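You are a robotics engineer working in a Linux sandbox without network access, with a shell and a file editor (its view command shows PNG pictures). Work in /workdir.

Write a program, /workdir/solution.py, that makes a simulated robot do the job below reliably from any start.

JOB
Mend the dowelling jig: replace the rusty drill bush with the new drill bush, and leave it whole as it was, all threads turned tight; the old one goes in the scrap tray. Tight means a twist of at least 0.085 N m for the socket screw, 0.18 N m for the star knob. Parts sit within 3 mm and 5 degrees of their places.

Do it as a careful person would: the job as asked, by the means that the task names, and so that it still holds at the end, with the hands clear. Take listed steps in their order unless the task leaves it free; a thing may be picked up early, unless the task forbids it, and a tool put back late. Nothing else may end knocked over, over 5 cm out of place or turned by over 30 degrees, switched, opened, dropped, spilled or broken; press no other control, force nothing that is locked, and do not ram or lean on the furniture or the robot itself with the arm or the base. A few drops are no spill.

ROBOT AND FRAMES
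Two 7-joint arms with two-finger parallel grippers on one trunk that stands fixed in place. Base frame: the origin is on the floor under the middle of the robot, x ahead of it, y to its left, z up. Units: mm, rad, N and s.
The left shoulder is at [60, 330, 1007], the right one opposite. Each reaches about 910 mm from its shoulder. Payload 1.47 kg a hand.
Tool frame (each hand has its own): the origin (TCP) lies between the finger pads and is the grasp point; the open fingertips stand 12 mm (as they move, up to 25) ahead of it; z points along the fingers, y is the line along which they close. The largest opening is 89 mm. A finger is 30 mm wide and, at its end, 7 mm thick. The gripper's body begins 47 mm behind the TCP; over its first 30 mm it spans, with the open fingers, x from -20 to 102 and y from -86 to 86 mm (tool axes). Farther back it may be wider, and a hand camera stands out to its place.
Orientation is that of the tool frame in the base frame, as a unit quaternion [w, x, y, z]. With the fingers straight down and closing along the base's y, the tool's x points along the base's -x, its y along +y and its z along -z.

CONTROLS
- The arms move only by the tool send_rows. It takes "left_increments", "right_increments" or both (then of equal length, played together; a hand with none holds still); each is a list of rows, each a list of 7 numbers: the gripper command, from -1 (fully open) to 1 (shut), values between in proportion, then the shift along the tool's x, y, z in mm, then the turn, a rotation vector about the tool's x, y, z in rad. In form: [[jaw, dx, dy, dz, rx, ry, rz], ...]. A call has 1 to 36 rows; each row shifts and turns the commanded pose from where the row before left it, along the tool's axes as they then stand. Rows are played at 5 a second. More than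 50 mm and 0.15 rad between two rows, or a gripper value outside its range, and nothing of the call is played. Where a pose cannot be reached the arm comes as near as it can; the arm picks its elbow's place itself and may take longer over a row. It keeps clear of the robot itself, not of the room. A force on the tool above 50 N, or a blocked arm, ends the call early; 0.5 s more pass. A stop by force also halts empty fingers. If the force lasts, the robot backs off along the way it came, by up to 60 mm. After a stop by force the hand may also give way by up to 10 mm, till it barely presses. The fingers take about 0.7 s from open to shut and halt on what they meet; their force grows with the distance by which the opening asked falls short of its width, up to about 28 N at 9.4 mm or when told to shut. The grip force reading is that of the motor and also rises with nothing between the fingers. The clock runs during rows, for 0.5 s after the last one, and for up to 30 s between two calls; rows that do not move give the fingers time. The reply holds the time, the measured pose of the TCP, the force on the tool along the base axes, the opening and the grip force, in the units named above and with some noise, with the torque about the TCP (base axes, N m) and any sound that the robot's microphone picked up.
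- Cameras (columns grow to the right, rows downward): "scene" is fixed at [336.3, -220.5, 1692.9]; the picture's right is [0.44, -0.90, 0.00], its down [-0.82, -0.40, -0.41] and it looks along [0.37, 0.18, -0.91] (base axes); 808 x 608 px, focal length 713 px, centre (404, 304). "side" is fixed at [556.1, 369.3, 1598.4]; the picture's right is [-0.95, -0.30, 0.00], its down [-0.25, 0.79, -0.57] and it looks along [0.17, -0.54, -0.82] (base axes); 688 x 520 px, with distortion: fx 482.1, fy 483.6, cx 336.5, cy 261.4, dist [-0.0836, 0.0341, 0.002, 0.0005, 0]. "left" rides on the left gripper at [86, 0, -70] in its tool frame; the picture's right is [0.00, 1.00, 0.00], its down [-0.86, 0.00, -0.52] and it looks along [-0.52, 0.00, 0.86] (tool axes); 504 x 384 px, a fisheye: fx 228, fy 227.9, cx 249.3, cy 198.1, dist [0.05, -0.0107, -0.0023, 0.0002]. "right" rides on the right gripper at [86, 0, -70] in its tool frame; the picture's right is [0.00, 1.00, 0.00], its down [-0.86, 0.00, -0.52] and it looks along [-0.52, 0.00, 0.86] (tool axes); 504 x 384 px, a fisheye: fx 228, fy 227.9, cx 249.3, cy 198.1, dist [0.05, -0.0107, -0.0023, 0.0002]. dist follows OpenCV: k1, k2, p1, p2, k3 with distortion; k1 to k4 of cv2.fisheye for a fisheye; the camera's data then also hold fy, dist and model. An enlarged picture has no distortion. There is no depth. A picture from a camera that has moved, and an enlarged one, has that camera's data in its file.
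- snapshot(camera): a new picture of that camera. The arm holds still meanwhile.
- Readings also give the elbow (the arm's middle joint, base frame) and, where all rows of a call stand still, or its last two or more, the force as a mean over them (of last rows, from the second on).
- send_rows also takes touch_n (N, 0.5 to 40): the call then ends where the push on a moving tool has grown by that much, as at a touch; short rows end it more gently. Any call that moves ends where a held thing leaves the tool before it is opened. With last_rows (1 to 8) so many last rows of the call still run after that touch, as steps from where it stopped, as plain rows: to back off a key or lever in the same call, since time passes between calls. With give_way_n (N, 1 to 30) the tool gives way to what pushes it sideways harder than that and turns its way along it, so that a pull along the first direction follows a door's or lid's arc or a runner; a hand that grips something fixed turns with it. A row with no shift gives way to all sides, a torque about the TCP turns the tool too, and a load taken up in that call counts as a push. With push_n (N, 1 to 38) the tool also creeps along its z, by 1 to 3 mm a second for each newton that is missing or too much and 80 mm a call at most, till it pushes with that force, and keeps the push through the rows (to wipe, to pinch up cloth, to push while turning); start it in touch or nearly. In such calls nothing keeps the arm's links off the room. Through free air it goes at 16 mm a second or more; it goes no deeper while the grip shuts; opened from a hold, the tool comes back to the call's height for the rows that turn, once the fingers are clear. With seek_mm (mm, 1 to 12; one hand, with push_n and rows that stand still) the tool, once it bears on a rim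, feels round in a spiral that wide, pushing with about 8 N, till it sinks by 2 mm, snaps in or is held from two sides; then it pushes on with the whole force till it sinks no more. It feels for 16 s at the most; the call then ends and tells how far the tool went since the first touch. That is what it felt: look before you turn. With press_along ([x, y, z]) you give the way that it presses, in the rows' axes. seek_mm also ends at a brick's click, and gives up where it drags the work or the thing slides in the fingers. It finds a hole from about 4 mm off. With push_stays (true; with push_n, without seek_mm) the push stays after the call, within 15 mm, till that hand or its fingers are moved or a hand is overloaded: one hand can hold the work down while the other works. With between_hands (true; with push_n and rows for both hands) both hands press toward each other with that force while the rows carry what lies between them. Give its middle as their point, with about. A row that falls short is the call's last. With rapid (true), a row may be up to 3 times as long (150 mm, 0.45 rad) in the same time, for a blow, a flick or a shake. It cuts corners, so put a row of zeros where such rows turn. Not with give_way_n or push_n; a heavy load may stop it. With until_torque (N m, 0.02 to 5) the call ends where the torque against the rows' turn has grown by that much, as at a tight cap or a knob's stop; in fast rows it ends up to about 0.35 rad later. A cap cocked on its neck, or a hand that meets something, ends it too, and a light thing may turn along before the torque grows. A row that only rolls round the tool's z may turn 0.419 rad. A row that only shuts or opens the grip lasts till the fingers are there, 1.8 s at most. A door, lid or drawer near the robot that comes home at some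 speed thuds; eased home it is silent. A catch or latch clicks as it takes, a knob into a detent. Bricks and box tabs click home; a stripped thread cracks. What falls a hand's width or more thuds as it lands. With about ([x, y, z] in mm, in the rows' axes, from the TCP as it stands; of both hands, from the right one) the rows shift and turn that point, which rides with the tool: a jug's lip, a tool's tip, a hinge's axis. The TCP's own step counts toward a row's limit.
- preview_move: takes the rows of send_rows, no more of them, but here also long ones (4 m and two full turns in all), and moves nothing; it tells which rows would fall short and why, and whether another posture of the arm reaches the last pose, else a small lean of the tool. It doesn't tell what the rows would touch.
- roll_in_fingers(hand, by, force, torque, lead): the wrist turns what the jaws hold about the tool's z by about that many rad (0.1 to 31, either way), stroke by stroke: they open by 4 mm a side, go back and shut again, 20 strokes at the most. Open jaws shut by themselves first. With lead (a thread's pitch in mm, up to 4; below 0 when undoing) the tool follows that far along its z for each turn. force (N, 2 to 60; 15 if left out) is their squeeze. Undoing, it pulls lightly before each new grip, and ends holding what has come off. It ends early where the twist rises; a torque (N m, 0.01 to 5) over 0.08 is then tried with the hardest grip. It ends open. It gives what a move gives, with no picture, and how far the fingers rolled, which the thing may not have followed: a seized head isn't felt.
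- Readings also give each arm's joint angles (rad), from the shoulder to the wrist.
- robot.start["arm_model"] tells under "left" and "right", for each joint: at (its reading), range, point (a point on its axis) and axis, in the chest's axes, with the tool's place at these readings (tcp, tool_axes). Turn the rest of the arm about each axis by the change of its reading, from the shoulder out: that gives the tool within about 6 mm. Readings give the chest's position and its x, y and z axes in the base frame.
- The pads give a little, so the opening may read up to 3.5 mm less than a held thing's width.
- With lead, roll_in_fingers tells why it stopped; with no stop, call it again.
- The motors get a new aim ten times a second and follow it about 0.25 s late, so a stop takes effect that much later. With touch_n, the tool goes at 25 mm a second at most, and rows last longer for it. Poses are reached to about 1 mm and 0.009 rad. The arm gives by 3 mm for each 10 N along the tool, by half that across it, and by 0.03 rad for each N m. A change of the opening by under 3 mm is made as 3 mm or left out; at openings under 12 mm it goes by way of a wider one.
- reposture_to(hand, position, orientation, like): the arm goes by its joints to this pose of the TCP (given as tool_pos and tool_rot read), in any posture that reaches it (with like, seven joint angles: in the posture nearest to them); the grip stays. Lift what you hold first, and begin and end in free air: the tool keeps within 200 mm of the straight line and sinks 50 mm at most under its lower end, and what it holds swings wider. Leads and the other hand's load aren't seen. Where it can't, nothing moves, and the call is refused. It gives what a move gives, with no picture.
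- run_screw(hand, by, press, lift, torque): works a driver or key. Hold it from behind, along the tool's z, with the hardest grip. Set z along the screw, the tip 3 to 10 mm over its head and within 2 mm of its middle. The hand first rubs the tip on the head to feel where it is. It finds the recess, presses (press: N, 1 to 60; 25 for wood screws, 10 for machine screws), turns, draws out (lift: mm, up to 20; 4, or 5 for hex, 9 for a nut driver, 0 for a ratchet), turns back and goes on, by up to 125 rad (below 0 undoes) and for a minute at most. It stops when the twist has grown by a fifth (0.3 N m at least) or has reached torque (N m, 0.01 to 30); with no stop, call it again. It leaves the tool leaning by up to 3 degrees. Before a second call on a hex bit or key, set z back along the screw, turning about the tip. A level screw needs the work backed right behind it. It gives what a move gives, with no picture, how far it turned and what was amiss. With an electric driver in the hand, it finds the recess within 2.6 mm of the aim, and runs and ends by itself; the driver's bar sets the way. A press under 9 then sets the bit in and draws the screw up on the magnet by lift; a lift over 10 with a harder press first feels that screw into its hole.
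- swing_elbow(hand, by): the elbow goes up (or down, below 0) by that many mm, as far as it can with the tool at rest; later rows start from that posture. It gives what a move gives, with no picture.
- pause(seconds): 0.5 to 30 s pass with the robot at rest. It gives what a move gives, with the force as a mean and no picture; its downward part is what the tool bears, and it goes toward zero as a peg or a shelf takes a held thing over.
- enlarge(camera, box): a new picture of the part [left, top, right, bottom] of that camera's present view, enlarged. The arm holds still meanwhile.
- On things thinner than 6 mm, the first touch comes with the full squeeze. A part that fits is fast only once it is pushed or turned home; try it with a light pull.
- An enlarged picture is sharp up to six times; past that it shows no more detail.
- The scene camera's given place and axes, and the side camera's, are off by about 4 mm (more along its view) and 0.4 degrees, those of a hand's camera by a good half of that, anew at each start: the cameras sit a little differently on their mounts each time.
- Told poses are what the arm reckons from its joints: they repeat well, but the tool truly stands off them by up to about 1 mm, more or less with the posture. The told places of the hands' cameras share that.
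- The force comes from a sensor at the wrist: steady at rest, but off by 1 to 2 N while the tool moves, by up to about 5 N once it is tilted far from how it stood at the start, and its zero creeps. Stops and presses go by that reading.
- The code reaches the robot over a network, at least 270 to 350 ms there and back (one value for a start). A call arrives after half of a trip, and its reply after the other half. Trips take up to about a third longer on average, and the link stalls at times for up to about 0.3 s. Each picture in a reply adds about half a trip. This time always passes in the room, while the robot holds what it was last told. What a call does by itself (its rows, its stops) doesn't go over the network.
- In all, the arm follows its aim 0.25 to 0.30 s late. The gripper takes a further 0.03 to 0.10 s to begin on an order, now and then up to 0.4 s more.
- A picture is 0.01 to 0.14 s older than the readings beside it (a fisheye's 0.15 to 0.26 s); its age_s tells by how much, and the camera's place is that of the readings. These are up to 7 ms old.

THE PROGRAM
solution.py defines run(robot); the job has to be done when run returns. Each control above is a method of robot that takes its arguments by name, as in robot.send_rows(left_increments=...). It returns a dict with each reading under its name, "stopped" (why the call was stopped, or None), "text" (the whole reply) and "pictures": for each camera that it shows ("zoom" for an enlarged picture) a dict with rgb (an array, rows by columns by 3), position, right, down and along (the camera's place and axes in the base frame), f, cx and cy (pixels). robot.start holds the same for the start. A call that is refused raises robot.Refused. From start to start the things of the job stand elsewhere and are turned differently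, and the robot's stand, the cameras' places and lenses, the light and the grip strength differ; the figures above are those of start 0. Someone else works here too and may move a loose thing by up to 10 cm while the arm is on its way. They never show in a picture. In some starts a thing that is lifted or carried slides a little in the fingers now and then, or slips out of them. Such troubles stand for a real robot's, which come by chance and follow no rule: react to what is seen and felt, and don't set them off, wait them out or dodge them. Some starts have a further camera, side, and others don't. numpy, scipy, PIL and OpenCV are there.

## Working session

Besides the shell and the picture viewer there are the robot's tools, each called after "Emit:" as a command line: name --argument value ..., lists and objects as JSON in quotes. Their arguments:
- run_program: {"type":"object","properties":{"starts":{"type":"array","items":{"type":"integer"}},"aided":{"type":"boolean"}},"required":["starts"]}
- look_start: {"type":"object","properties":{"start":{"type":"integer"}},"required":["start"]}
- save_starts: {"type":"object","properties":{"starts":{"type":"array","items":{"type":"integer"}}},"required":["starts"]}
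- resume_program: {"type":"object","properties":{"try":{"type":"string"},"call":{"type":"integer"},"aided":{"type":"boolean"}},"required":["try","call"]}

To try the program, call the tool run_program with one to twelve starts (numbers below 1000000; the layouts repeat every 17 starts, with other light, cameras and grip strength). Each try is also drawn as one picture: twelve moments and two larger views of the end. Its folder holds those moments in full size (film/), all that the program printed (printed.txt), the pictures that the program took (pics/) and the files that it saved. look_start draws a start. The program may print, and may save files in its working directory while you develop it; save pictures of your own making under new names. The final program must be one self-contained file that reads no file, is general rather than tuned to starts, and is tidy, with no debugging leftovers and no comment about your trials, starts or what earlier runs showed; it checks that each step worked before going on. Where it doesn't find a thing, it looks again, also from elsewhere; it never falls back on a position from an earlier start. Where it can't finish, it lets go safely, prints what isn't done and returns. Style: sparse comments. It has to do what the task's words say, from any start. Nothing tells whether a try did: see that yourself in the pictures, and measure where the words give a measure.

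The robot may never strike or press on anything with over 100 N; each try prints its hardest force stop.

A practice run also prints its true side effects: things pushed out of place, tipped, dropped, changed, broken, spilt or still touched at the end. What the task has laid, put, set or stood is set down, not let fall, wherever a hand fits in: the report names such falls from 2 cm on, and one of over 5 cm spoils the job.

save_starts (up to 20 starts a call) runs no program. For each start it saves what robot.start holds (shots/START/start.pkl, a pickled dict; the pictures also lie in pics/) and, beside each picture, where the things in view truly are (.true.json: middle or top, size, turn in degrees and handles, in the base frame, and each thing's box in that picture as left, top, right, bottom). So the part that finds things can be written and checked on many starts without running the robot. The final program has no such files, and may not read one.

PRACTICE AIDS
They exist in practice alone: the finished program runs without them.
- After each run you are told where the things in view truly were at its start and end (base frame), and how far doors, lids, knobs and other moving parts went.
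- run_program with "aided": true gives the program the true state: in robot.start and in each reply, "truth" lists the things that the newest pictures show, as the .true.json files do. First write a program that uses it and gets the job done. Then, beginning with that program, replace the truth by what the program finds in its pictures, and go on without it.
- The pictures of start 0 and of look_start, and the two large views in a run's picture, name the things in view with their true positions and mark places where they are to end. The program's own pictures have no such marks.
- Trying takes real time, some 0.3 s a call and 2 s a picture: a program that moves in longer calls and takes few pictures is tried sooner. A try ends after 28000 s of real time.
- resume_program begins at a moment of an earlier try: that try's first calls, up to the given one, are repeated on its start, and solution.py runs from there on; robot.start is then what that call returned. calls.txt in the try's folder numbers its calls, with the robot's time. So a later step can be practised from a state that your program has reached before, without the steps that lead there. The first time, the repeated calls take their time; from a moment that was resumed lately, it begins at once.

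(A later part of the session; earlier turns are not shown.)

```bash
cd /workdir; cat lg.sh; cat st.py; cat dev/hook.py; ls runs | tail -12; W=220 ./lg.sh 029_start23 660 720
```

```text
#!/bin/bash
# lg.sh run from to
awk -v a=$2 -v b=${3:-9999} '/^#/{n=substr($1,2)+0} n>=a&&n<=b' runs/$1/log.txt | sed -e 's/<work<run//; s/<work//; s/(right hand): the force on the tool changed.*/TOUCH/; s/(left hand): the force on the tool changed.*/TOUCH/; s/stopped in row/row/; s/_zoom<//; s/true yaw/ty/; s/  */ /g' | cut -c1-${W:-170}
exec(open('vv.py').read())
def state(run,name=None):
    S=pickle.load(open(f'/workdir/runs/{run}/states.pkl','rb')); s=pickle.loads(S[name or list(S)[-1]])
    for p in s['start']['pictures'].values(): p['rgb'] = np.zeros(p['rgb'], np.uint8)
    class Proxy:
        start = s['start']
        class Refused(Exception): pass
    J = Job(Proxy()); J.link.readings = s['readings']
    at = lambda i: None if i is None else getattr(J, i) if isinstance(i, str) else J.parts[i]
    for p, (p.name, parent, p.offset, p.lost, p.undone, seat) in zip(J.parts, s['parts']): p.parent, p.seat = at(parent), seat and [at(seat[0]), seat[1]]
    for a, (a.sag, a.mend, a.jaw, held, grip, a.held_width) in zip((J.right, J.left), s['arms']): a.held = None
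    J.fixed, J.old, J.home = s['fixed'], at(s['old']), s['home']
    return J
def truth(p,name):
    return [(t.get('centre'),t.get('yaw'),t.get('tilt')) for t in p['truth'] if name in t['name']]


# ---- development hook
import builtins, pickle, sys, time, traceback
np.set_printoptions(precision=2, suppress=True, linewidth=200)
_LOG = open('log.txt', 'w'); _SH = []; _S = {'n': 0, 'job': None, 'truth': [], 't0': time.process_time()}
def log(*a): builtins.print(*a, file=_LOG, flush=True)
def print(*a):
    log('>>>', *a)
    if not a[0].startswith((' ', 'Not', 'The jig')): _save(a[0])
    if a[0].startswith((' ', 'Not', 'The jig')): builtins.print(f"#{_S['n']}", *a)
def _who(k=2, n=4):
    f = sys._getframe(k); out = []
    while f and len(out) < n:
        if f.f_code.co_name not in ('send', 'follow', 'call', '_call', 'attempt', '<lambda>', 'w', 'enlarge', 'picture', 'zoom', '_settle', '_inspect', '_refine', '_sight', '_confirm', '<genexpr>'): out.append(f.f_code.co_name)
        f = f.f_back
    return '<'.join(out)
_call0 = Link.call
def _call(self, control, **a):
    _S['n'] += 1
    r = _call0(self, control, **a)
    if 'truth' in r and r.get('pictures'): _S['truth'] = r['truth']
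    n = 'left' if 'left_increments' in a or a.get('hand') == 'left' or a.get('camera') == 'left' else 'right'
    if control == 'enlarge':
        log(f"#{_S['n']} enlarge {a['camera']} {a['box']} {_who()}"); return r
    J = _S['job']; arm = getattr(J, n); T = arm.pose
    rows = a.get(n + '_increments', [])
    opt = {k: v for k, v in a.items() if k in ('touch_n', 'push_n', 'until_torque', 'seek_mm')}
    log(f"#{_S['n']} {r['time_s']:.0f}s {n[0]} {_who()} x{len(rows)} {opt or ''} p{T[:3,3].round(1)} tilt{np.degrees(np.arccos(min(1,-T[2,2]))):.1f} r {arm.roll(T):.2f} w{arm.width} F{arm.force.round(1)} Tz{arm.torque[2]} {(r['stopped'] or '')[:95]}")
    f = sys._getframe(1)
    while f and not isinstance(f.f_locals.get('self'), Turner): f = f.f_back
    if f:
        s = f.f_locals['self']
        if hasattr(s, 'idle'): log(f"        twist {s.twist:.3f} load {s.load.round(1)}" + (f" depth {s.depth:.2f} miss {(T[:3,:3].T @ (carry(T, s.about) - s.head))[:2].round(2)}" if isinstance(s, Socket) else ''))
    for l in r['text'].split('\n'):
        if 'sound' in l or 'hear' in l: log('   !!', l)
    return r
Link.call = _call
_NAMES = {'jig': 'dowelling jig body', 'hex key': 'tee handle hex key', 'new bush': 'drill bush', 'rusty bush': 'rusty drill bush'}
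def _true(part, T):
    pts = carry(T, part.shape.skin); L = part.shape.skin; c = carry(T, (L.min(0) + L.max(0)) / 2)
    c_ = [t for t in _S['truth'] if _NAMES.get(part.name, part.name) in t['name']]
    if not c_: return f'c{c.round(1)} yaw {np.degrees(yaw_of(T)):.1f} tilt {np.degrees(tilt_of(T)):.1f}'
    t = min(c_, key=lambda t: norm(np.subtract(t.get('centre', t.get('top')), c)))
    return f"c{c.round(1)} yaw {np.degrees(yaw_of(T)):.1f} tilt {np.degrees(tilt_of(T)):.1f} | err {(c - t.get('centre', t.get('top'))).round(1)} true yaw {t.get('yaw')} tilt {t.get('tilt')}"
_zoom0 = Bench.zoom
def _zoom(self, camera, points, *subjects):
    v = _zoom0(self, camera, points, *subjects); _S['view'] = v
    _SH.append(dict(n=_S['n'], tag=_who(2, 2), png=cv2.imencode('.jpg', v.rgb[..., ::-1], [1, 96])[1], f=v.f, centre=v.centre, pose=v.pose, cover=v.cover.solids, marks=[], truth=_S['truth'], tool=self.right.pose, items=[]))
    return v
Bench.zoom = _zoom
def _mark(job, part, T, fig=True):
    shape = job.figure(part) if fig else part.shape
    _SH[-1]['marks'].append(_S['view'].samples(shape, T)[1]); _SH[-1]['items'].append((part.name, T, shape.edges, shape.skin, shape.solids))
    return _S['view'].score(shape, T)
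_match0 = Bench.match
def _match(self, view, part, T, *a, **k):
    r, F = _match0(self, view, part, T, *a, **k); _mark(self, part, F)
    log(f'     match[{len(_SH)-1}] {part.name} {r:.2f} moved {apart(T, F):.1f}', _true(part, F)); return r, F
Bench.match = _match
_scan0 = Bench.scan
def _scan(self, view, part, *a):
    t = time.process_time(); R = _scan0(self, view, part, *a)
    for r, F in R[:3]: log(f'     scan[{len(_SH)-1}] {part.name} {r:.2f}', _true(part, F), f'{time.process_time()-t:.1f}s')
    if R: _mark(self, part, R[0][1])
    return R
Bench.scan = _scan
_refine0 = Handler.refine
def _refine(self, arm, part, *a):
    T = part.pose; r = _refine0(self, arm, part, *a)
    log(f'     refine[{len(_SH)-1}] {part.name} {r} {_mark(self, part, part.pose, False):.2f} moved {(part.pose-T)[:3,3].round(2)}', _true(part, part.pose)); return r
Handler.refine = _refine
_inspect0 = Handler.inspect
def _inspect(self, arm):
    part = arm.held; O = part.offset
    try: _inspect0(self, arm)
    finally: log(f'     inspect[{len(_SH)-1}] {part.name} {_mark(self, part, part.pose):.2f} off {part.offset[:3,3].round(2)} moved {(part.offset-O)[:3,3].round(2)} turn {np.degrees(rotvec(part.offset @ inv(O))).round(1)}', _true(part, part.pose), f'tip {_S["view"].score(key_tip_shape(), part.pose):.2f}' if part is self.key else '')
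Handler.inspect = _inspect
_plan0 = Handler.plan
def _plan(self, part, *a, **k):
    t = time.process_time(); p = _plan0(self, part, *a, **k)
    if p:
        T = part.pose @ p.grasp; G = p.goal @ p.grasp
        log(f'     plan {part.name} {p.arm.name} w{p.grip.width} at {T[:3,3].round(0)} slope {np.degrees(np.arccos(min(1,-T[2,2]))):.0f} roll {p.arm.roll(T):.2f} -> {G[:3,3].round(0)} slope {np.degrees(np.arccos(min(1,-G[2,2]))):.0f} roll {p.arm.roll(G):.2f} {time.process_time()-t:.1f}s')
    else: log(f'     plan {part.name} NONE {time.process_time()-t:.1f}s')
    return p
Handler.plan = _plan
_confirm0 = Handler.confirm
def _confirm(self, part, near):
    t = time.process_time(); log(f'     confirm {part.name} near', _true(part, near)); n = len(_SH)
    r = _confirm0(self, part, near)
    if r and len(_SH) > n: _mark(self, part, part.pose)
    log(f'     confirm[{len(_SH)-1}] {part.name} {r} views {len(_SH)-n} seated {part.seated}', _true(part, part.pose), f'{time.process_time()-t:.1f}s'); return r
Handler.confirm = _confirm
_adopt0 = Handler.adopt
def _adopt(self, part, T):
    log(f'     adopt {part.name} {_S["view"].score(self.figure(part), T):.2f}', _true(part, T)); _adopt0(self, part, T)
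Handler.adopt = _adopt
_sight0 = Job.sight
def _sight(self, arm, part):
    _sight0(self, arm, part); log('     bias', arm.bias, arm.mount[:3, 3], 'mend', arm.name, arm.mend[:3, 3], np.degrees(rotvec(arm.mend)), _true(part, part.pose))
Job.sight = _sight
_settle0 = Arm.settle
def _settle(self, goal, point=(0, 0, 0), *a, **k):
    _settle0(self, goal, point, *a, **k); log('     settled', (carry(goal, point) - carry(self.pose, point)).round(2), 'steady' if self.steady[0] is self.link.readings else '')
Arm.settle = _settle
_STATES = {}
def _save(name):
    J = _S['job']; ix = lambda p: None if p is None else p.name if isinstance(p, Arm) else J.parts.index(p)
    st = J.link.robot.start
    start = {k: v for k, v in st.items() if k not in ('truth', 'text')}
    start['pictures'] = {c: dict(p, rgb=p['rgb'].shape) for c, p in st['pictures'].items()}
    _STATES[name] = pickle.dumps(dict(n=_S['n'], start=start, readings={k: v for k, v in J.link.readings.items() if k not in ('truth', 'text', 'pictures')},
        parts=[(p.name, ix(p.parent), p.offset, p.lost, p.undone, p.seat and (ix(p.seat[0]), p.seat[1])) for p in J.parts],
        cams=[(a.sighted, a.sightings, a.mount, a.bias) for a in (J.right, J.left)], arms=[(a.sag, a.mend, a.jaw, ix(a.held), a.held and a.held.grips.index(a.held_grip), a.held_width) for a in (J.right, J.left)],
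        fixed=J.fixed, old=ix(J.old), home=J.home, turned={ix(p): v for p, v in J.turned.items()},
        sets={k: [ix(p) for p in getattr(J, k)] for k in ('seized',)}))
def _load(robot):
    import base64, zlib
    s = pickle.loads(zlib.decompress(base64.b64decode(STATE)))
    for p in s['start']['pictures'].values(): p['rgb'] = np.zeros(p['rgb'], np.uint8)
    class Proxy:
        start = s['start']
        def __getattr__(self, k): return getattr(robot, k)
    J = Job(Proxy()); J.link.readings = s['readings']; _S['n'] = s['n']
    at = lambda i: None if i is None else getattr(J, i) if isinstance(i, str) else J.parts[i]
    for p, (p.name, parent, p.offset, p.lost, p.undone, seat) in zip(J.parts, s['parts']): p.parent, p.seat = at(parent), seat and [at(seat[0]), seat[1]]
    for a, (a.sag, a.mend, a.jaw, held, grip, a.held_width) in zip((J.right, J.left), s['arms']): a.held = at(held); a.held_grip = a.held and a.held.grips[grip]
    for a, (a.sighted, a.sightings, a.mount, a.bias) in zip((J.right, J.left), s['cams']): pass
    J.fixed, J.old, J.home, J.turned = s['fixed'], at(s['old']), s['home'], {at(i): v for i, v in s['turned'].items()}
    for k, v in s['sets'].items(): setattr(J, k, {at(i) for i in v})
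    steps = J.steps(); names = [n for n, _ in steps]; J.steps = lambda: steps[names.index(FIRST):]
    return J
def run(robot):
    J = _S['job'] = _load(robot) if 'STATE' in globals() else Job(robot)
    try:
        if 'TWEAK' in globals(): TWEAK(J)
        J.work()
    except Exception:
        log(traceback.format_exc()); builtins.print(traceback.format_exc()[-600:])
    finally:
        log('sag', J.right.sag, 'cpu', time.process_time() - _S['t0'])
        pickle.dump(_SH, open('shots.pkl', 'wb')); pickle.dump(_STATES, open('states.pkl', 'wb'))
026_start7
026_start9
027_start0
028_start0
029_start17
029_start20
029_start21
029_start23
029_start24
029_start28
029_start29
029_start31
#660 enlarge right [116, 33, 334, 251] measure<see<aim
 match[103] jig 0.93 moved 0.6 c[ 628.2 -163.3 782.5] yaw -126.8 tilt 0.0 | err [-0.8 0.7 0.5] ty -127.0 tilt 0
#661 enlarge right [158, 121, 350, 313] fit_held<inspect<aim
 inspect[104] stop bar 0.99 off [-0.81 -0.15 32.56] moved [ 0.02 -0.15 -0.34] turn [0.1 0.1 0.3] c[ 626.3 -194.4 839.1] yaw -126.7 tilt 0.5 | err [-0.7 -0.4 0.1] ty -127.0 tilt 0 
#662 1771s r travel<aim<insert<seat x1 {'touch_n': 8} p[ 642.4 -173.1 859.4] tilt0.2 r -0.67 w18.0 F[-0.1 -0.2 0.3] Tz-0.01 
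 settled [0.06 0.3 0. ] 
#663 1772s r feel<aim<insert<seat x3 {'touch_n': 4.0} p[ 642.5 -172.6 851.9] tilt0.2 r -0.66 w18.0 F[-0.2 0.1 0.3] Tz-0.01 
#664 enlarge right [228, 207, 278, 257] settle<insert<seat<install
 settled [ 0.1 -0.14 -0.19] steady
#665 1776s r insert<seat<install x12 {'touch_n': 8} p[ 642.4 -172.5 825.9] tilt0.2 r -0.66 w18.0 F[-2.8 -1.3 6. ] Tz0.0 
#666 1778s r release<let_go<seat<install x1 p[ 642.3 -172.5 825.8] tilt0.2 r -0.66 w26.8 F[-0.4 0.1 0.7] Tz0.0 
#667 1779s r move<withdraw<let_go<seat x2 p[ 642.2 -172.3 843.7] tilt0.2 r -0.66 w26.8 F[-0.2 -0.1 0.3] Tz-0.02 
#668 1782s r travel<go<check_seated<install x6 p[ 605.7 -221.2 889.2] tilt0.5 r -0.65 w88.8 F[-0.1 0.1 0.3] Tz-0.02 
#669 enlarge right [112, 0, 325, 212] measure<see<check_seated
 match[105] jig 0.96 moved 0.6 c[ 628.2 -162.7 782.5] yaw -126.8 tilt 0.0 | err [-0.8 1.3 0.5] ty -127.0 tilt 0
#670 enlarge right [155, 14, 329, 189] refine<check_seated<install
 refine[106] stop bar True 1.00 moved [0.04 0.39 0. ] c[ 641.9 -172.5 801. ] yaw -126.7 tilt 0.0 | err [-0.1 0.5 -0. ] ty -127.0 tilt 0
>>> fit and tighten the knob
 plan star knob right w28 at [588. -99. 782.] slope 0 roll -0.02 -> [588. -99. 782.] slope 0 roll -0.02 0.0s
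 plan star knob right w28 at [588. -99. 782.] slope 0 roll -2.11 -> [ 642. -173. 842.] slope 0 roll -2.50 0.1s
 plan star knob right w28 at [588. -99. 782.] slope 0 roll -2.11 -> [ 642. -173. 842.] slope 0 roll -2.50 0.1s
#671 1787s r travel<go<approach<approach x13 p[588.6 -98.8 870.3] tilt0.3 r -2.12 w59.5 F[-0.3 0.1 0.3] Tz-0.01 
#672 enlarge right [223, 146, 279, 202] measure<see<approach
 match[107] star knob 0.90 moved 6.0 c[585.4 -93.2 760. ] yaw 23.7 tilt 0.0 | err [ 0.4 -0.2 0. ] ty -37.0 tilt 0
#673 1789s r move<approach<approach<take x4 p[585. -92.4 800.8] tilt0.2 r -2.09 w38.8 F[-0.3 0.8 0.7] Tz-0.01 
 settled [ 0.36 -0.79 -0.8 ] 
#674 1791s r feel<approach<approach<take x5 {'touch_n': 4.0} p[585.7 -93.9 780.9] tilt0.3 r -2.09 w38.8 F[-0.2 0.1 0.8] Tz-0.02 
#675 1793s r shut<take<bring<start_knob x1 p[585.8 -94.1 780.8] tilt0.3 r -2.09 w27.5 F[-0.3 -0. 0.6] Tz-0.02 
#676 1801s r travel<go<aim<insert x9 {'touch_n': 8} p[ 665.6 -183.5 861.8] tilt0.2 r -2.52 w27.5 F[-0.4 0. 0.3] Tz-0.01 
#677 enlarge right [137, 13, 382, 258] measure<see<aim
 match[108] jig 0.94 moved 0.9 c[ 628.9 -163.2 782.5] yaw -126.7 tilt 0.0 | err [-0.1 0.8 0.5] ty -127.0 tilt 0
#678 enlarge right [205, 197, 301, 293] fit_held<inspect<aim
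 inspect[109] star knob 0.86 off [ 0.84 0.14 30.89] moved [-0.21 0.1 -0.9 ] turn [-0.8 -0.8 -0.9] c[ 664.7 -182.6 842.3] yaw 38.9 tilt 1.1 | err [0.7 0.4 1.3] ty -22.0 tilt 1 
#679 1805s r travel<aim<insert<start_knob x1 {'touch_n': 8} p[ 644. -173.7 857.8] tilt1.2 r -2.48 w27.5 F[-0.4 -0.2 0.5] Tz-0.01 
 settled [-0.25 0.31 -0. ] 
#680 1806s r feel<aim<insert<start_knob x3 {'touch_n': 4.0} p[ 643.5 -173.6 849.8] tilt1.2 r -2.48 w27.5 F[-0.4 0. 0.4] Tz-0.01 
#681 enlarge right [229, 207, 279, 257] settle<insert<start_knob<fit_knob
 settled [0.15 0.02 0.03] steady
#682 1808s r insert<start_knob<fit_knob x1 {'touch_n': 4} p[ 643.7 -173.6 847.5] tilt1.3 r -2.48 w27.5 F[-0.4 -0.3 0.2] Tz0.0 
>>> INJECT slip star knob
#683 1809s r insert<start_knob<fit_knob x2 p[ 643.7 -173.5 847.7] tilt1.2 r -2.48 w36.8 F[-0.3 0. 0.5] Tz0.0 
>>> the star knob left the fingers
#684 1810s r release<recover<make_safe<mend x1 p[ 643.7 -173.5 847.7] tilt1.2 r -2.48 w36.8 F[-0.3 0.1 0.5] Tz0.0 
#685 1812s r move<recover<make_safe<mend x5 p[ 642.9 -172.8 887.6] tilt1.3 r -2.48 w36.8 F[-0.8 0.4 0.3] Tz-0.01 
 confirm star knob near c[ 642.5 -173.4 827.8] yaw 38.4 tilt 0.1 | err [ 0.5 -0.4 -1.2] ty -23.0 tilt 2
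#686 1817s r travel<go<confirm<find x19 p[ 643.1 -173.6 899.4] tilt0.4 r 0.00 w88.8 F[-0.3 -0.4 0.4] Tz-0.02 
#687 enlarge right [200, 130, 306, 236] confirm<find<find
#688 1823s r travel<go<confirm<find x15 p[ 643.5 -173.2 899.3] tilt0.1 r 2.00 w88.8 F[-0.3 0. 0.3] Tz-0.02 
#689 enlarge right [200, 129, 303, 231] confirm<find<find
 adopt star knob 0.91 c[ 642.2 -173.7 826.6] yaw 38.0 tilt 0.4 | err [0.2 0.3 0.6] ty -23.0 tilt 0
 confirm[111] star knob True views 2 seated True c[ 642.2 -173.7 826.6] yaw 38.0 tilt 0.4 | err [0.2 0.3 0.6] ty -23.0 tilt 0 10.0s
 plan star knob right w28 at [ 642. -174. 848.] slope 0 roll 1.70 -> [ 642. -174. 848.] slope 0 roll 1.70 0.0s
#690 1834s r travel<go<approach<approach x3 p[ 641.9 -173.7 893.4] tilt0.5 r 1.69 w60.0 F[-0.5 -0.1 0.4] Tz-0.01 
#691 enlarge right [183, 87, 356, 260] measure<see<approach
 match[112] jig 0.95 moved 0.4 c[ 628.6 -163.1 782.5] yaw -126.9 tilt 0.0 | err [-0.4 0.9 0.5] ty -127.0 tilt 0
#692 enlarge right [224, 174, 282, 232] refine<approach<approach
 refine[113] star knob True 0.94 moved [ 0.52 -0.08 0. ] c[ 642.3 -173.6 826.6] yaw 37.4 tilt 0.4 | err [0.3 0.4 0.6] ty -23.0 tilt 0
#693 1837s r move<approach<approach<thread x2 p[ 642.4 -174. 866.2] tilt0.6 r 1.70 w38.8 F[ 0.3 -0.4 0.9] Tz0.0 
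 settled [-0.04 0.6 0.4 ] 
#694 1839s r feel<approach<approach<thread x5 {'touch_n': 4.0} p[ 641.6 -173. 848. ] tilt0.7 r 1.71 w38.8 F[-0.2 0. 0.8] Tz0.0 
#695 1841s r regrip<undo<remove_knob<start_knob x6 p[ 642.1 -173.4 848.8] tilt0.2 r 2.75 w38.8 F[-0.4 -0. 0.4] Tz-0.01 
 twist -0.010 load [-0.2 -0. -0.5]
#696 1842s r shut<regrip<undo<remove_knob x1 p[ 642.3 -173.8 848.8] tilt0.2 r 2.75 w27.5 F[ 0. -0.5 0.4] Tz-0.02 
 twist -0.010 load [ 0.4 -0.5 0. ]
#697 1846s r roll<stroke<undo<remove_knob x14 p[ 642.7 -173.5 849.8] tilt0.1 r -2.79 w28.0 F[ 1.8 -0.5 0.5] Tz-0.16 
 twist -0.150 load [ 2.2 -0.5 0.2]
#698 1848s r is_free<undo<remove_knob<start_knob x4 p[ 642.3 -172.9 853.1] tilt0.4 r -2.80 w28.0 F[ 0. 0. -0.6] Tz-0.01 
 twist 0.001 load [ 0.4 0. -1. ]
#699 1849s r is_free<undo<remove_knob<start_knob x2 p[ 642.2 -174.1 849.6] tilt0.2 r -2.80 w28.0 F[-0.9 -1.4 -1.1] Tz0.0 
 twist 0.010 load [-0.5 -1.4 -1.5]
#700 1850s r draw_out<remove_knob<start_knob<fit_knob x3 {'touch_n': 5} p[ 641.1 -173.7 849.6] tilt0.8 r -2.80 w28.0 F[-1.3 -1. 0.2] Tz-0.02 row 2 TOUCH
#701 1852s r draw_out<remove_knob<start_knob<fit_knob x3 p[ 641.1 -173.7 849.7] tilt0.7 r -2.80 w28.0 F[-1.8 -1.6 0.1] Tz0.02 
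#702 1853s r draw_out<remove_knob<start_knob<fit_knob x3 {'touch_n': np.int64(8)} p[ 639.8 -173.8 849.8] tilt0.7 r -2.80 w27.5 F[-3.3 -0.4 0.5] Tz-0.01 row 3 TOUCH
#703 1855s r draw_out<remove_knob<start_knob<fit_knob x3 p[ 639.8 -173.8 849.8] tilt0.7 r -2.80 w27.5 F[-2.9 -1.2 0.4] Tz-0.03 
#704 1856s r draw_out<remove_knob<start_knob<fit_knob x3 {'touch_n': np.int64(11)} p[ 640.9 -173.6 861. ] tilt0.6 r -2.80 w27.5 F[-0.1 -0.2 0.1] Tz-0.01 
#705 enlarge right [148, 53, 372, 277] measure<see<remove_knob
 match[114] jig 0.13 moved 8.1 c[ 635.1 -167.8 782.5] yaw -130.6 tilt 0.0 | err [-0.9 -8.8 0.5] ty -169.0 tilt 0
#706 enlarge right [121, 23, 394, 295] measure<see<remove_knob
 match[115] jig 0.14 moved 29.7 c[ 648.6 -184.9 782.5] yaw -143.3 tilt 0.0 | err [ 12.6 -25.9 0.5] ty -169.0 tilt 0
>>> the jig is not where it was
#707 enlarge right [209, 201, 297, 290] fit_held<inspect<recover
 inspect[116] star knob 0.84 off [ 0.15 0.15 34.27] moved [0.14 0.09 1.29] turn [-0.6 0.6 0.1] c[ 640.7 -173.7 837.2] yaw 175.5 tilt 0.6 | err [0.7 0.3 0.2] ty -65.0 tilt 0 
 confirm jig near c[ 628.6 -163.1 782.5] yaw -126.9 tilt 0.0 | err [-7.4 -4.1 0.5] ty -169.0 tilt 0
#708 1866s r travel<go<confirm<find x22 {'touch_n': 8} p[ 628.4 -163. 899.1] tilt0.4 r 0.00 w27.5 F[-0.7 -0.1 -0.1] Tz-0.01 
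#709 enlarge right [153, 52, 354, 254] confirm<find<find
 adopt jig 0.91 c[ 635.8 -158.2 782.5] yaw -168.7 tilt 0.0 | err [-0.2 0.8 0.5] ty -169.0 tilt 0
 confirm[117] jig True views 1 seated False c[ 635.8 -158.2 782.5] yaw -168.7 tilt 0.0 | err [-0.2 0.8 0.5] ty -169.0 tilt 0 4.7s
#710 1881s r travel<go<put<set_aside x10 {'touch_n': 8} p[ 679.9 -319.1 791.3] tilt1.1 r -0.01 w27.5 F[-0.2 -0.1 0.4] Tz-0.01 
#711 1884s r feel<put<set_aside<recover x10 {'touch_n': 3} p[ 678.6 -319. 783.5] tilt1.1 r -0.01 w27.5 F[ 0. -0.5 0.3] Tz-0.01 row 7 TOUCH
#712 1885s r release<let_go<put<set_aside x1 p[ 678.5 -319. 783.4] tilt1.1 r -0.01 w38.8 F[-0.1 -0.3 0.3] Tz-0.01 
#713 1886s r move<withdraw<let_go<put x2 p[ 679. -318.6 808.7] tilt1.0 r -0.01 w38.8 F[ 0. -0.1 0.4] Tz-0.02 
 plan star knob right w28 at [ 678. -319. 782.] slope 0 roll -0.00 -> [ 678. -319. 782.] slope 0 roll -0.00 0.0s
 plan star knob right w28 at [ 678. -319. 782.] slope 0 roll -2.10 -> [ 639. -175. 842.] slope 0 roll -2.55 0.1s
 plan star knob right w28 at [ 678. -319. 782.] slope 0 roll -2.10 -> [ 639. -175. 842.] slope 0 roll -2.55 0.1s
#714 1891s r travel<go<approach<approach x17 p[ 678.7 -318.7 868.8] tilt0.0 r -2.10 w59.5 F[-0.3 -0.1 0.4] Tz-0.01 
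#715 enlarge right [223, 147, 280, 203] measure<see<approach
 match[118] star knob 0.89 moved 0.7 c[ 679.1 -318.8 760. ] yaw 1.1 tilt 0.0 | err [0.1 0.2 0. ] ty 121.0 tilt 0
#716 1893s r move<approach<approach<take x4 p[ 679.1 -318.2 800.2] tilt0.0 r -2.09 w38.8 F[-0.3 0.1 0.8] Tz-0.01 
 settled [-0.03 -0.55 -0.2 ] 
#717 1895s r feel<approach<approach<take x5 {'touch_n': 4.0} p[ 678.3 -319.8 781.6] tilt0.0 r -2.10 w38.8 F[-0.5 -0.2 0.3] Tz-0.01 
#718 1896s r shut<take<bring<start_knob x1 p[ 678.2 -319.8 781.7] tilt0.0 r -2.10 w27.5 F[-0.3 -0.1 0.4] Tz-0.01 
#719 1905s r travel<go<aim<insert x9 {'touch_n': 8} p[ 662.7 -183. 863.5] tilt0.0 r -2.58 w27.5 F[-0.7 -0.3 0.1] Tz-0.02 
#720 enlarge right [144, 15, 375, 247] measure<see<aim
 match[119] jig 0.93 moved 0.5 c[ 636. -158.6 782.5] yaw -168.9 tilt 0.0 | err [0. 0.4 0.5] ty -169.0 tilt 0
```

```bash
cd /workdir; grep -n "match\[90\]" runs/029_start23/log.txt | cut -c1-100; W=200 ./lg.sh 029_start23 520 600 | grep -v "twist\|settled" | cut -c1-190
```

```text
1056:     match[90] jig 0.93 moved 6.3 c[ 628.8 -163.9  782.5] yaw -126.7 tilt 0.0 | err [-0.2  0.1 
#520 enlarge right [177, 28, 350, 201] measure<see<check_seated
 match[83] hex key 0.72 moved 7.1 c[ 634.9 -443.8 810. ] yaw -179.8 tilt 1.4 | err [-0.1 4.2 -0. ] ty -180.0 tilt 3
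 plan hex key right w20 at [ 635. -445. 862.] slope 1 roll -0.21 -> [ 635. -449. 862.] slope 0 roll 1.36 0.0s
 plan hex key right w20 at [ 635. -445. 862.] slope 1 roll -0.21 -> [ 635. -449. 862.] slope 0 roll 1.36 0.0s
#521 1534s r travel<go<approach<approach x12 p[ 635.4 -445.1 906.6] tilt1.1 r -0.21 w60.0 F[-0.2 0.1 0.3] Tz0.0 
#522 enlarge right [189, 140, 320, 271] measure<see<approach
 match[84] hex key 0.75 moved 4.6 c[ 633.3 -442. 809.9] yaw 179.5 tilt 3.5 | err [-1.7 6. -0.1] ty -180.0 tilt 3
#523 1536s r move<approach<approach<take x1 p[ 634.4 -446.4 895.1] tilt3.4 r -0.22 w40.0 F[-0.2 0. 0.1] Tz-0.01 
#524 1539s r feel<approach<approach<take x9 {'touch_n': 4.0} p[ 633.5 -446. 861.7] tilt3.4 r -0.21 w40.0 F[-0.3 0.1 0.5] Tz0.0 
#525 1540s r shut<take<bring<return_key x1 p[ 633.8 -448.9 861.4] tilt2.9 r -0.20 w20.8 F[-0. -2.1 0.4] Tz-0.01 
#526 1541s r move<take<bring<return_key x1 p[ 632.4 -445.6 861.3] tilt0.6 r -0.18 w20.5 F[ 1.3 -6.8 -0.5] Tz-0.01 
#527 1542s r draw_out<take<bring<return_key x3 {'touch_n': 5} p[ 632.3 -446. 861.2] tilt1.0 r -0.17 w20.0 F[-0.2 -1.4 0.4] Tz0.0 row 2 TOUCH
#528 1544s r draw_out<take<bring<return_key x3 p[ 632.3 -445.8 861.2] tilt1.1 r -0.17 w20.0 F[-0.3 -2.3 0.1] Tz0.0 
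#529 1545s r draw_out<take<bring<return_key x3 {'touch_n': np.int64(8)} p[ 632.5 -445.7 872.2] tilt1.0 r -0.17 w20.0 F[-0.3 -1.1 -1.2] Tz-0.01 
#530 1547s r draw_out<take<bring<return_key x3 {'touch_n': np.int64(8)} p[ 632.4 -445.7 883. ] tilt0.9 r -0.17 w20.0 F[ 0. -0.5 -1.1] Tz-0.01 
#531 1548s r draw_out<take<bring<return_key x3 {'touch_n': np.int64(8)} p[ 632.5 -445.7 895.7] tilt0.9 r -0.17 w20.0 F[-0.2 0. -0.1] Tz0.0 
#532 1550s r draw_out<take<bring<return_key x3 {'touch_n': np.int64(8)} p[ 632.1 -445.4 904.8] tilt0.8 r -0.17 w20.0 F[-0.2 0.1 -0.5] Tz-0.02 
#533 1554s r travel<go<gauge_key<return_key x14 {'touch_n': 8} p[ 624.3 -450.1 919.6] tilt1.1 r 1.37 w19.5 F[-0.4 0. -0.2] Tz0.0 
#534 enlarge right [226, 157, 276, 208] fit_tip<inspect<gauge_key
 inspect[85] hex key 0.81 off [ 1.13 0.72 107.78] moved [0.99 1.96 0. ] turn [-1.1 0.6 0. ] c[ 623.2 -450.6 868.5] yaw 90.4 tilt 1.5 | err [ 0.2 1.4 -0.5] ty 90.0 tilt 2 tip 0.96
#535 1556s r move<gauge_key<return_key<take_key x1 p[ 624.4 -448.3 919.4] tilt0.8 r 1.37 w19.5 F[-0.4 0.1 -0.5] Tz-0.02 
#536 1559s r feel<gauge_key<return_key<take_key x13 {'touch_n': 2} p[ 624.2 -449.1 900.7] tilt0.6 r 1.36 w19.5 F[-1.2 0.5 1.3] Tz0.0 row 12 TOUCH
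#537 1560s r move<gauge_key<return_key<take_key x1 p[ 624.6 -450. 911.9] tilt0.6 r 1.36 w19.5 F[-0.1 0.1 -0.3] Tz-0.01 
#538 1562s r travel<go<aim<insert x2 {'touch_n': 8} p[ 635.1 -423.9 916.6] tilt0.9 r 1.40 w19.5 F[-0.3 0.1 -0.2] Tz0.0 
#539 enlarge right [217, 99, 286, 168] measure<see<aim
 match[86] key block 1.00 moved 1.0 c[ 634.4 -449. 771.5] yaw 0.1 tilt 0.0
#540 enlarge right [228, 157, 278, 207] fit_tip<inspect<aim
 inspect[87] hex key 0.74 off [ 1.65 0.58 106.76] moved [ 0.52 -0.13 -0.01] turn [ 0.1 0.3 -0. ] c[ 634.7 -423.8 865.9] yaw 90.2 tilt 0.2 | err [-0.3 1.2 -0.1] ty 90.0 tilt 0 tip 0.98
#541 1566s r travel<aim<insert<seat x1 {'touch_n': 8} p[ 635.6 -448.9 911.6] tilt0.6 r 1.37 w19.5 F[-0.2 0.3 0. ] Tz-0.01 
#542 1567s r settle<aim<insert<seat x1 p[ 634.3 -448.1 911.3] tilt0.6 r 1.37 w19.5 F[-0.2 0. -0.1] Tz0.0 
#543 1568s r feel<aim<insert<seat x3 {'touch_n': 4.0} p[ 633.8 -449. 903.9] tilt0.9 r 1.36 w19.5 F[-0.3 -0.2 -0.2] Tz0.0 
#544 enlarge right [227, 148, 278, 198] settle<insert<seat<return_key
#545 1570s r settle<insert<seat<return_key x1 p[ 633.9 -448.9 904. ] tilt0.9 r 1.37 w19.5 F[-0.3 -0.2 -0.3] Tz0.0 
#546 enlarge right [227, 148, 278, 198] settle<insert<seat<return_key
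#547 1572s r settle<insert<seat<return_key x1 p[ 634.9 -449.1 903.5] tilt0.9 r 1.37 w19.5 F[0.4 0. 0.1] Tz-0.01 
#548 enlarge right [227, 148, 278, 198] settle<insert<seat<return_key
#549 1573s r settle<insert<seat<return_key x1 p[ 634.6 -448.6 903.5] tilt0.9 r 1.37 w19.5 F[-0.3 0.1 -0.2] Tz-0.01 
#550 1578s r insert<seat<return_key<take_key x19 {'touch_n': 8} p[ 635.1 -448.1 860.7] tilt0.8 r 1.37 w19.5 F[-2. 0.3 5.5] Tz-0.01 
#551 1580s r release<let_go<seat<return_key x1 p[ 634.9 -448. 860.7] tilt0.9 r 1.37 w39.5 F[-0.2 -0. 0.7] Tz0.0 
#552 1581s r move<withdraw<let_go<seat x3 p[ 634.6 -448.3 901.3] tilt0.8 r 1.37 w39.5 F[-0.1 0.1 0.6] Tz-0.02 
#553 1583s r travel<go<check_seated<return_key x3 p[ 634.8 -389.6 916.3] tilt0.3 r 1.36 w88.8 F[-0.7 -0.3 0.9] Tz-0.01 
#554 enlarge right [185, 27, 353, 194] measure<see<check_seated
 match[88] hex key 0.83 moved 5.7 c[ 634.4 -446.3 809.9] yaw 90.2 tilt 3.1 | err [-0.6 2.7 -0.1] ty 90.0 tilt 0
 plan hex key right w20 at [ 635. -449. 862.] slope 3 roll 1.34 -> [ 635. -449. 862.] slope 3 roll 1.34 0.0s
#555 1585s r travel<go<approach<approach x3 p[ 634.2 -449. 906.2] tilt2.7 r 1.34 w60.0 F[-0.4 0.2 0.3] Tz-0.01 
#556 enlarge right [185, 136, 318, 269] measure<see<approach
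 match[89] hex key 0.81 moved 8.9 c[ 631.7 -444.1 809.4] yaw 88.5 tilt 8.6 | err [-3.3 4.9 -0.6] ty 90.0 tilt 0
#557 1587s r move<approach<approach<take x2 p[ 638.5 -455. 892.8] tilt8.7 r 1.34 w40.0 F[-0.6 0. 0.3] Tz-0.01 
#558 1590s r feel<approach<approach<take x9 {'touch_n': 4.0} p[ 634.8 -451.4 860.7] tilt8.6 r 1.34 w40.0 F[ 0. -0.2 0.1] Tz0.0 
#559 1591s r shut<take<take_key<socket x1 p[ 636. -451.2 860.8] tilt8.4 r 1.34 w20.5 F[ 1.6 -0.3 0.2] Tz0.0 
#560 1592s r move<take<take_key<socket x2 p[ 627.7 -443.8 861.7] tilt0.7 r 1.40 w20.0 F[ 3.8 -7.2 -3.4] Tz0.0 
#561 1594s r draw_out<take<take_key<socket x3 {'touch_n': 5} p[ 625.1 -443.1 862. ] tilt1.1 r 1.39 w20.0 F[-2.7 -0.5 2. ] Tz-0.01 row 3 TOUCH
#562 1595s r draw_out<take<take_key<socket x3 p[ 625.3 -443.2 861.8] tilt1.1 r 1.39 w20.0 F[-2.5 -1.1 0.7] Tz-0.02 
#563 1597s r draw_out<take<take_key<socket x3 {'touch_n': np.int64(8)} p[ 625. -443.2 862.2] tilt1.1 r 1.39 w20.0 F[-1.1 -0.3 -1.1] Tz-0.01 row 3 TOUCH
#564 1598s r draw_out<take<take_key<socket x3 p[ 625.5 -443.1 862.2] tilt1.1 r 1.39 w20.0 F[-1.9 -0.7 0.2] Tz-0.01 
#565 1600s r draw_out<take<take_key<socket x3 {'touch_n': np.int64(11)} p[ 625.7 -442.1 868. ] tilt0.9 r 1.39 w20.0 F[-4.3 0.6 5.1] Tz-0.02 row 3 TOUCH
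#566 1601s r draw_out<take<take_key<socket x3 p[ 625.6 -442.3 867.5] tilt0.9 r 1.39 w20.0 F[-3.9 0.8 4.6] Tz-0.02 
#567 1604s r draw_out<take<take_key<socket x3 {'touch_n': np.int64(14)} p[ 624.5 -442.6 873.2] tilt1.2 r 1.39 w20.0 F[0.5 1.9 1.3] Tz0.0 
#568 1605s r draw_out<take<take_key<socket x3 {'touch_n': np.int64(14)} p[ 624. -442.3 883.2] tilt1.1 r 1.39 w20.0 F[-0.3 1.4 -1.1] Tz-0.01 
#569 1606s r draw_out<take<take_key<socket x3 {'touch_n': np.int64(14)} p[ 624.6 -442.3 895. ] tilt1.1 r 1.39 w20.0 F[-0.1 1.3 -0.8] Tz-0.01 
#570 1608s r draw_out<take<take_key<socket x3 {'touch_n': np.int64(14)} p[ 624.3 -443.1 906.2] tilt0.8 r 1.39 w20.0 F[-0.3 0. 0. ] Tz0.0 
#571 1623s r travel<go<aim<socket x32 {'touch_n': 8} p[ 675.3 -134.5 927.5] tilt0.8 r -1.93 w20.0 F[-0.2 -0.1 -0.4] Tz-0.02 
#572 enlarge right [122, 70, 288, 235] measure<see<aim
 match[90] jig 0.93 moved 6.3 c[ 628.8 -163.9 782.5] yaw -126.7 tilt 0.0 | err [-0.2 0.1 0.5] ty -127.0 tilt 0
#573 enlarge right [228, 157, 279, 207] fit_tip<inspect<aim
 inspect[91] hex key 0.82 off [ 4.52 0.03 107.97] moved [ 4.48 -1.21 -0.11] turn [ 0.7 2.5 -0. ] c[ 673.5 -133.3 875.4] yaw -51.8 tilt 2.7 | err [ 0.5 -0.3 -0.6] ty -51.0 tilt 4 tip 0.95
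#574 1627s r travel<aim<socket<tighten x4 {'touch_n': 8} p[ 659.8 -117.9 916.8] tilt2.7 r -1.86 w20.0 F[ 0.1 -0.2 -0.4] Tz0.0 
#575 1628s r feel<aim<socket<tighten x1 {'touch_n': 4.0} p[ 659.6 -118.1 915.6] tilt2.7 r -1.86 w20.0 F[-0.5 -0.1 0. ] Tz-0.01 
#576 enlarge right [226, 127, 277, 178] refine<socket<tighten
 refine[92] socket screw True 0.97 moved [0.28 0.05 0. ] c[ 655.1 -112.2 786. ] yaw -126.7 tilt 0.0 | err [ 0.1 -0.2 -0. ] ty -57.0 tilt 0
#577 1630s r settle<hover<socket<tighten x1 p[ 657.5 -110.1 910.2] tilt2.8 r -1.85 w20.0 F[-0.2 0.4 0. ] Tz-0.01 
#578 enlarge right [227, 144, 277, 195] settle<hover<socket<tighten
#579 1632s r settle<hover<socket<tighten x1 p[ 657.4 -109.9 910.1] tilt2.7 r -1.85 w20.0 F[ 0. 0.1 -0.2] Tz-0.01 
#580 enlarge right [227, 144, 277, 195] settle<hover<socket<tighten
#581 1633s r settle<hover<socket<tighten x1 p[ 658.8 -109.6 908.7] tilt2.7 r -1.85 w20.0 F[-0.2 0.3 -0.4] Tz-0.01 
#582 1635s r touch<socket<tighten x8 {'touch_n': 2} p[ 658.5 -109.6 906.5] tilt2.7 r -1.85 w20.0 F[-0.2 0. 0.7] Tz-0.01 row 5 TOUCH
#583 1636s r socket<tighten x2 p[ 658.2 -109.5 909.5] tilt2.7 r -1.85 w20.0 F[-0.2 0.1 -0.2] Tz0.0 
#584 enlarge right [227, 153, 278, 203] fit_tip<inspect<socket
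 inspect[93] hex key 0.85 off [ 4.73 -0.14 107.4 ] moved [ 0.23 -0.18 -0.01] turn [ 0.1 0.1 -0. ] c[ 658.8 -109.7 858. ] yaw -53.0 tilt 0.1 | err [-0.2 0.3 0. ] ty -53.0 tilt 1 tip 0.96
#585 1638s r settle<hover<enter<socket x1 p[ 654.2 -111.8 909.5] tilt2.7 r -1.85 w20.0 F[-0.3 0. -0.1] Tz0.0 
#586 enlarge right [226, 144, 277, 195] settle<hover<enter<socket
#587 1641s r touch<enter<socket<tighten x10 {'touch_n': 2} p[ 654.9 -112.1 905.6] tilt2.8 r -1.85 w20.0 F[0.3 0. 0.5] Tz-0.01 row 7 TOUCH
#588 1644s r roll<enter<socket<tighten x13 {'push_n': 4, 'until_torque': 0.04} p[ 655.1 -111.5 902.9] tilt3.2 r -1.08 w20.0 F[-0.1 0.1 0.7] Tz-0.01 row 11 (right hand): the torque grew by th
#589 1646s r roll<enter<socket<tighten x4 {'push_n': 4} p[ 655.3 -111.6 902.9] tilt3.1 r -1.21 w20.0 F[-1.3 -0.1 3.5] Tz-0.01 
#590 1648s r press<enter<socket<tighten x5 {'push_n': 6} p[ 655.4 -111.5 902.9] tilt3.1 r -1.21 w20.0 F[-1.4 -0.3 5. ] Tz-0.01 
#591 1649s r roll<tighten<tighten x3 p[ 655.4 -111.3 902.8] tilt3.3 r -0.99 w20.0 F[-1.6 -0.1 4.8] Tz0.14 
#592 1651s r press<leave<tighten x5 {'push_n': 1} p[ 655.2 -111.5 902.9] tilt3.2 r -0.99 w20.0 F[-0.5 0.3 1.1] Tz0.08 
#593 1652s r roll<leave<tighten x2 p[ 655.2 -111.3 903.3] tilt3.3 r -1.12 w20.0 F[-0.2 0.3 -0.1] Tz-0.01 
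#594 1654s r give_way<leave<tighten x1 p[ 655.1 -111.4 902.9] tilt3.3 r -1.12 w20.0 F[-0.3 0.2 0. ] Tz-0.01 
#595 1656s r leave<tighten x9 {'touch_n': 3} p[ 655. -110.9 909.8] tilt3.3 r -1.12 w20.0 F[-0.4 0.2 -0. ] Tz-0.01 
>>> tighten the second screw
#596 1664s r travel<go<aim<socket x11 {'touch_n': 8} p[ 600.1 -225. 925.9] tilt3.0 r -1.92 w20.0 F[-0.5 0. -0.1] Tz-0.01 
#597 enlarge right [217, 29, 394, 206] measure<see<aim
 match[94] jig 0.93 moved 0.7 c[ 628.9 -163.2 782.5] yaw -126.7 tilt 0.0 | err [-0.1 0.8 0.5] ty -127.0 tilt 0
#598 enlarge right [227, 153, 278, 203] fit_tip<inspect<aim
 inspect[95] hex key 0.80 off [ 4.71 -0.21 107.4 ] moved [-0.01 -0.07 0. ] turn [ 0. -0. -0.] c[ 600.9 -225.1 874.2] yaw -57.9 tilt 0.3 | err [-0.1 -0.1 0.2] ty -58.0 tilt 1 tip 0.93
#599 1667s r travel<aim<socket<tighten x1 {'touch_n': 8} p[ 590.1 -210.2 917.2] tilt2.9 r -1.89 w20.0 F[-0.2 0.1 0. ] Tz-0.01 
#600 1668s r settle<aim<socket<tighten x1 p[ 591.2 -208.6 917.1] tilt2.8 r -1.89 w20.0 F[-0.2 0. -0.3] Tz-0.01 
```

```bash
cd /workdir; grep -h "match.*hex key" runs/02[4-8]*/log.txt | awk '{print}' | cut -c1-150 | head -50; grep -n ">>>" runs/029_start29/log.txt | tail -32
```

```text
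     match[59] hex key 1.00 moved 1.9 c[ 635.  -397.3  809.8] yaw 89.8 tilt 1.6 | err [ 1.   1.7 -0.2] true yaw -90.0 tilt 2
     match[70] hex key 1.00 moved 2.9 c[ 638.5 -397.   809.8] yaw 89.9 tilt 1.0 | err [ 1.5  2.  -0.2] true yaw -90.0 tilt 2
     match[66] hex key 1.00 moved 4.0 c[ 633.1 -299.9  808. ] yaw 89.3 tilt 2.7 | err [-0.9 -0.9 -2. ] true yaw -90.0 tilt 2
     match[77] hex key 1.00 moved 3.4 c[ 637.7 -299.9  809.1] yaw 89.3 tilt 1.4 | err [ 0.7 -0.9 -0.9] true yaw -90.0 tilt 2
     match[57] hex key 1.00 moved 3.4 c[ 634.3 -347.3  809.4] yaw 89.3 tilt 1.1 | err [ 0.3  1.7 -0.6] true yaw -90.0 tilt 1
     match[68] hex key 1.00 moved 3.6 c[ 639.2 -348.5  809.5] yaw 90.2 tilt 0.6 | err [ 2.2  0.5 -0.5] true yaw -89.0 tilt 3
     match[58] hex key 1.00 moved 1.7 c[ 634.  -447.2  809.7] yaw 89.5 tilt 1.4 | err [ 0.   1.8 -0.3] true yaw -90.0 tilt 2
     match[69] hex key 1.00 moved 1.1 c[ 634.5 -449.8  810.1] yaw 89.8 tilt 0.7 | err [-0.5  1.2  0.1] true yaw -90.0 tilt 0
     match[58] hex key 1.00 moved 2.7 c[ 633.2 -446.6  809. ] yaw 89.2 tilt 1.4 | err [-0.8  2.4 -1. ] true yaw -90.0 tilt 2
     match[69] hex key 1.00 moved 2.0 c[ 635.3 -446.8  810. ] yaw 89.2 tilt 0.8 | err [-0.7  1.2  0. ] true yaw -90.0 tilt 2
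     match[59] hex key 1.00 moved 5.8 c[ 636.3 -347.4  809.1] yaw 91.4 tilt 0.9 | err [-0.7  1.6 -0.9] true yaw -89.0 tilt 1
     match[70] hex key 1.00 moved 1.7 c[ 635.1 -348.9  809.4] yaw 90.8 tilt 0.6 | err [ 0.1  0.1 -0.6] true yaw -89.0 tilt 0
     match[59] hex key 1.00 moved 2.5 c[ 634.  -349.4  810. ] yaw 89.6 tilt 1.2 | err [-0.  -0.4 -0. ] true yaw -90.0 tilt 2
     match[70] hex key 1.00 moved 0.8 c[ 635.5 -350.8  810. ] yaw 89.7 tilt 0.6 | err [ 0.5 -0.8 -0. ] true yaw -90.0 tilt 0
     match[58] hex key 1.00 moved 3.0 c[ 634.  -447.6  810. ] yaw 89.5 tilt 1.5 | err [-0.   1.4 -0. ] true yaw -90.0 tilt 2
     match[69] hex key 1.00 moved 1.3 c[ 635.3 -448.4  810. ] yaw 89.5 tilt 0.4 | err [-0.7  0.6 -0. ] true yaw -90.0 tilt 0
     match[59] hex key 1.00 moved 2.1 c[ 684.1 -447.6  810. ] yaw 89.5 tilt 1.5 | err [ 0.1  1.4 -0. ] true yaw -90.0 tilt 2
     match[70] hex key 1.00 moved 1.0 c[ 685.8 -449.   810. ] yaw 89.4 tilt 0.4 | err [-0.2 -0.  -0. ] true yaw -91.0 tilt 0
     match[59] hex key 1.00 moved 3.2 c[ 636.2 -348.7  810. ] yaw 91.2 tilt 0.9 | err [-0.8  0.3 -0. ] true yaw -89.0 tilt 1
     match[70] hex key 1.00 moved 0.8 c[ 635.8 -350.3  810. ] yaw 89.9 tilt 0.2 | err [-0.2  0.7 -0. ] true yaw -90.0 tilt 0
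     match[39] hex key 1.00 moved 2.0 c[ 634.  -349.8  810. ] yaw 89.6 tilt 2.3 | err [ 0.  -0.8 -0. ] true yaw -90.0 tilt 2
     match[42] hex key 0.96 moved 0.7 c[ 637.6 -349.5  809.4] yaw 88.7 tilt 4.2 | err [ 2.6 -0.5 -0.6] true yaw -91.0 tilt 0
     match[49] hex key 0.99 moved 5.4 c[ 635.4 -349.7  809.8] yaw 89.6 tilt 5.3 | err [ 2.4  0.3 -0.2] true yaw -90.0 tilt 3
     match[58] hex key 1.00 moved 0.4 c[ 634.2 -297.1  810. ] yaw 89.7 tilt 2.3 | err [ 0.2  1.9 -0. ] true yaw -90.0 tilt 2
     match[57] hex key 1.00 moved 1.4 c[ 634.1 -398.2  810. ] yaw 89.7 tilt 1.8 | err [ 0.1  0.8 -0. ] true yaw -90.0 tilt 2
     match[83] hex key 0.80 moved 1.8 c[ 703.2 -650.5  747.2] yaw -168.5 tilt 86.0 | err [-0.8 -0.5 -2.8] true yaw -169.0 tilt 90
     match[84] hex key 0.73 moved 0.8 c[ 673.9 -301.9  756.2] yaw -94.3 tilt 86.0 | err [-1.1  0.1 -2.8] true yaw -94.0 tilt 90
     match[88] hex key 0.78 moved 0.2 c[ 685.2 -303.2  759. ] yaw -94.5 tilt 90.0 | err [-0.8 -0.2 -0. ] true yaw -95.0 tilt 90
     match[89] hex key 0.74 moved 0.8 c[ 683.5 -302.1  756.2] yaw -94.6 tilt 86.0 | err [-0.5 -0.1 -2.8] true yaw -95.0 tilt 90
     match[90] hex key 0.73 moved 0.3 c[ 684.4 -303.1  756.2] yaw -94.5 tilt 86.0 | err [-0.6 -0.1 -2.8] true yaw -95.0 tilt 90
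     match[91] hex key 0.69 moved 1.0 c[ 683.4 -303.   756.2] yaw -94.4 tilt 86.0 | err [-0.6  0.  -2.8] true yaw -94.0 tilt 90
     match[92] hex key 0.07 moved 7.7 c[ 760.9 -305.   756.2] yaw -87.6 tilt 86.0 | err [76.9 -2.  -2.8] true yaw -94.0 tilt 90
     match[93] hex key 0.08 moved 47.2 c[ 783.7 -327.4  756.2] yaw -113.1 tilt 86.0 | err [ 99.7 -24.4  -2.8] true yaw -94.0 tilt 90
     match[102] hex key 0.74 moved 0.6 c[ 683.9 -303.2  759. ] yaw -94.3 tilt 90.0 | err [-0.1 -0.2 -0. ] true yaw -94.0 tilt 90
     match[103] hex key 0.73 moved 0.4 c[ 684.3 -303.7  756.2] yaw -94.8 tilt 86.0 | err [-0.7 -0.7 -2.8] true yaw -95.0 tilt 90
     match[104] hex key 0.70 moved 0.3 c[ 683.8 -303.   756.2] yaw -95.0 tilt 86.0 | err [-0.2 -0.  -2.8] true yaw -95.0 tilt 90
     match[63] hex key 1.00 moved 2.5 c[ 633.6 -397.7  810. ] yaw 89.6 tilt 1.2 | err [-0.4  1.3 -0. ] true yaw -90.0 tilt 2
     match[74] hex key 1.00 moved 4.2 c[ 638.6 -401.2  810. ] yaw 89.9 tilt 1.1 | err [ 1.6 -0.2 -0. ] true yaw -90.0 tilt 2
1:>>> look over the bench
9:>>> measure the jig
26:>>> measure the left of the board
37:>>> find the new bush
49:>>> feel the height of the jig
71:>>> fetch the new bush
88:>>> take the knob off
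167:>>> take the stop bar off
183:>>>  INJECT slip stop bar
185:>>>   the stop bar left the fingers
194:>>> undo the screws
412:>>> take the keeper plate off
433:>>> tell the rusty bush
438:>>> scrap the rusty bush
453:>>>  INJECT slip rusty bush
455:>>>   the rusty bush left the fingers
481:>>> fit the new bush
498:>>>  INJECT slip new bush
500:>>>   the new bush left the fingers
515:>>> fit the keeper plate
536:>>>  INJECT slip keeper plate
538:>>>   the keeper plate left the fingers
555:>>> run the screws down
719:>>> level the plate
721:>>>   there is no way to take the socket screw
748:>>>   there is no way to take the socket screw
772:>>>   there is no way to take the socket screw
796:>>>   there is no way to take the socket screw
820:>>>   there is no way to take the socket screw
839:>>> Not done: level the plate, turn the first screw home, turn the second screw home, tighten the first screw, tighten the second screw, put the key back, fit the stop bar, fit and tighten the knob, slide the jig back, see that the rusty bush is in the tray, take the hands away.
```

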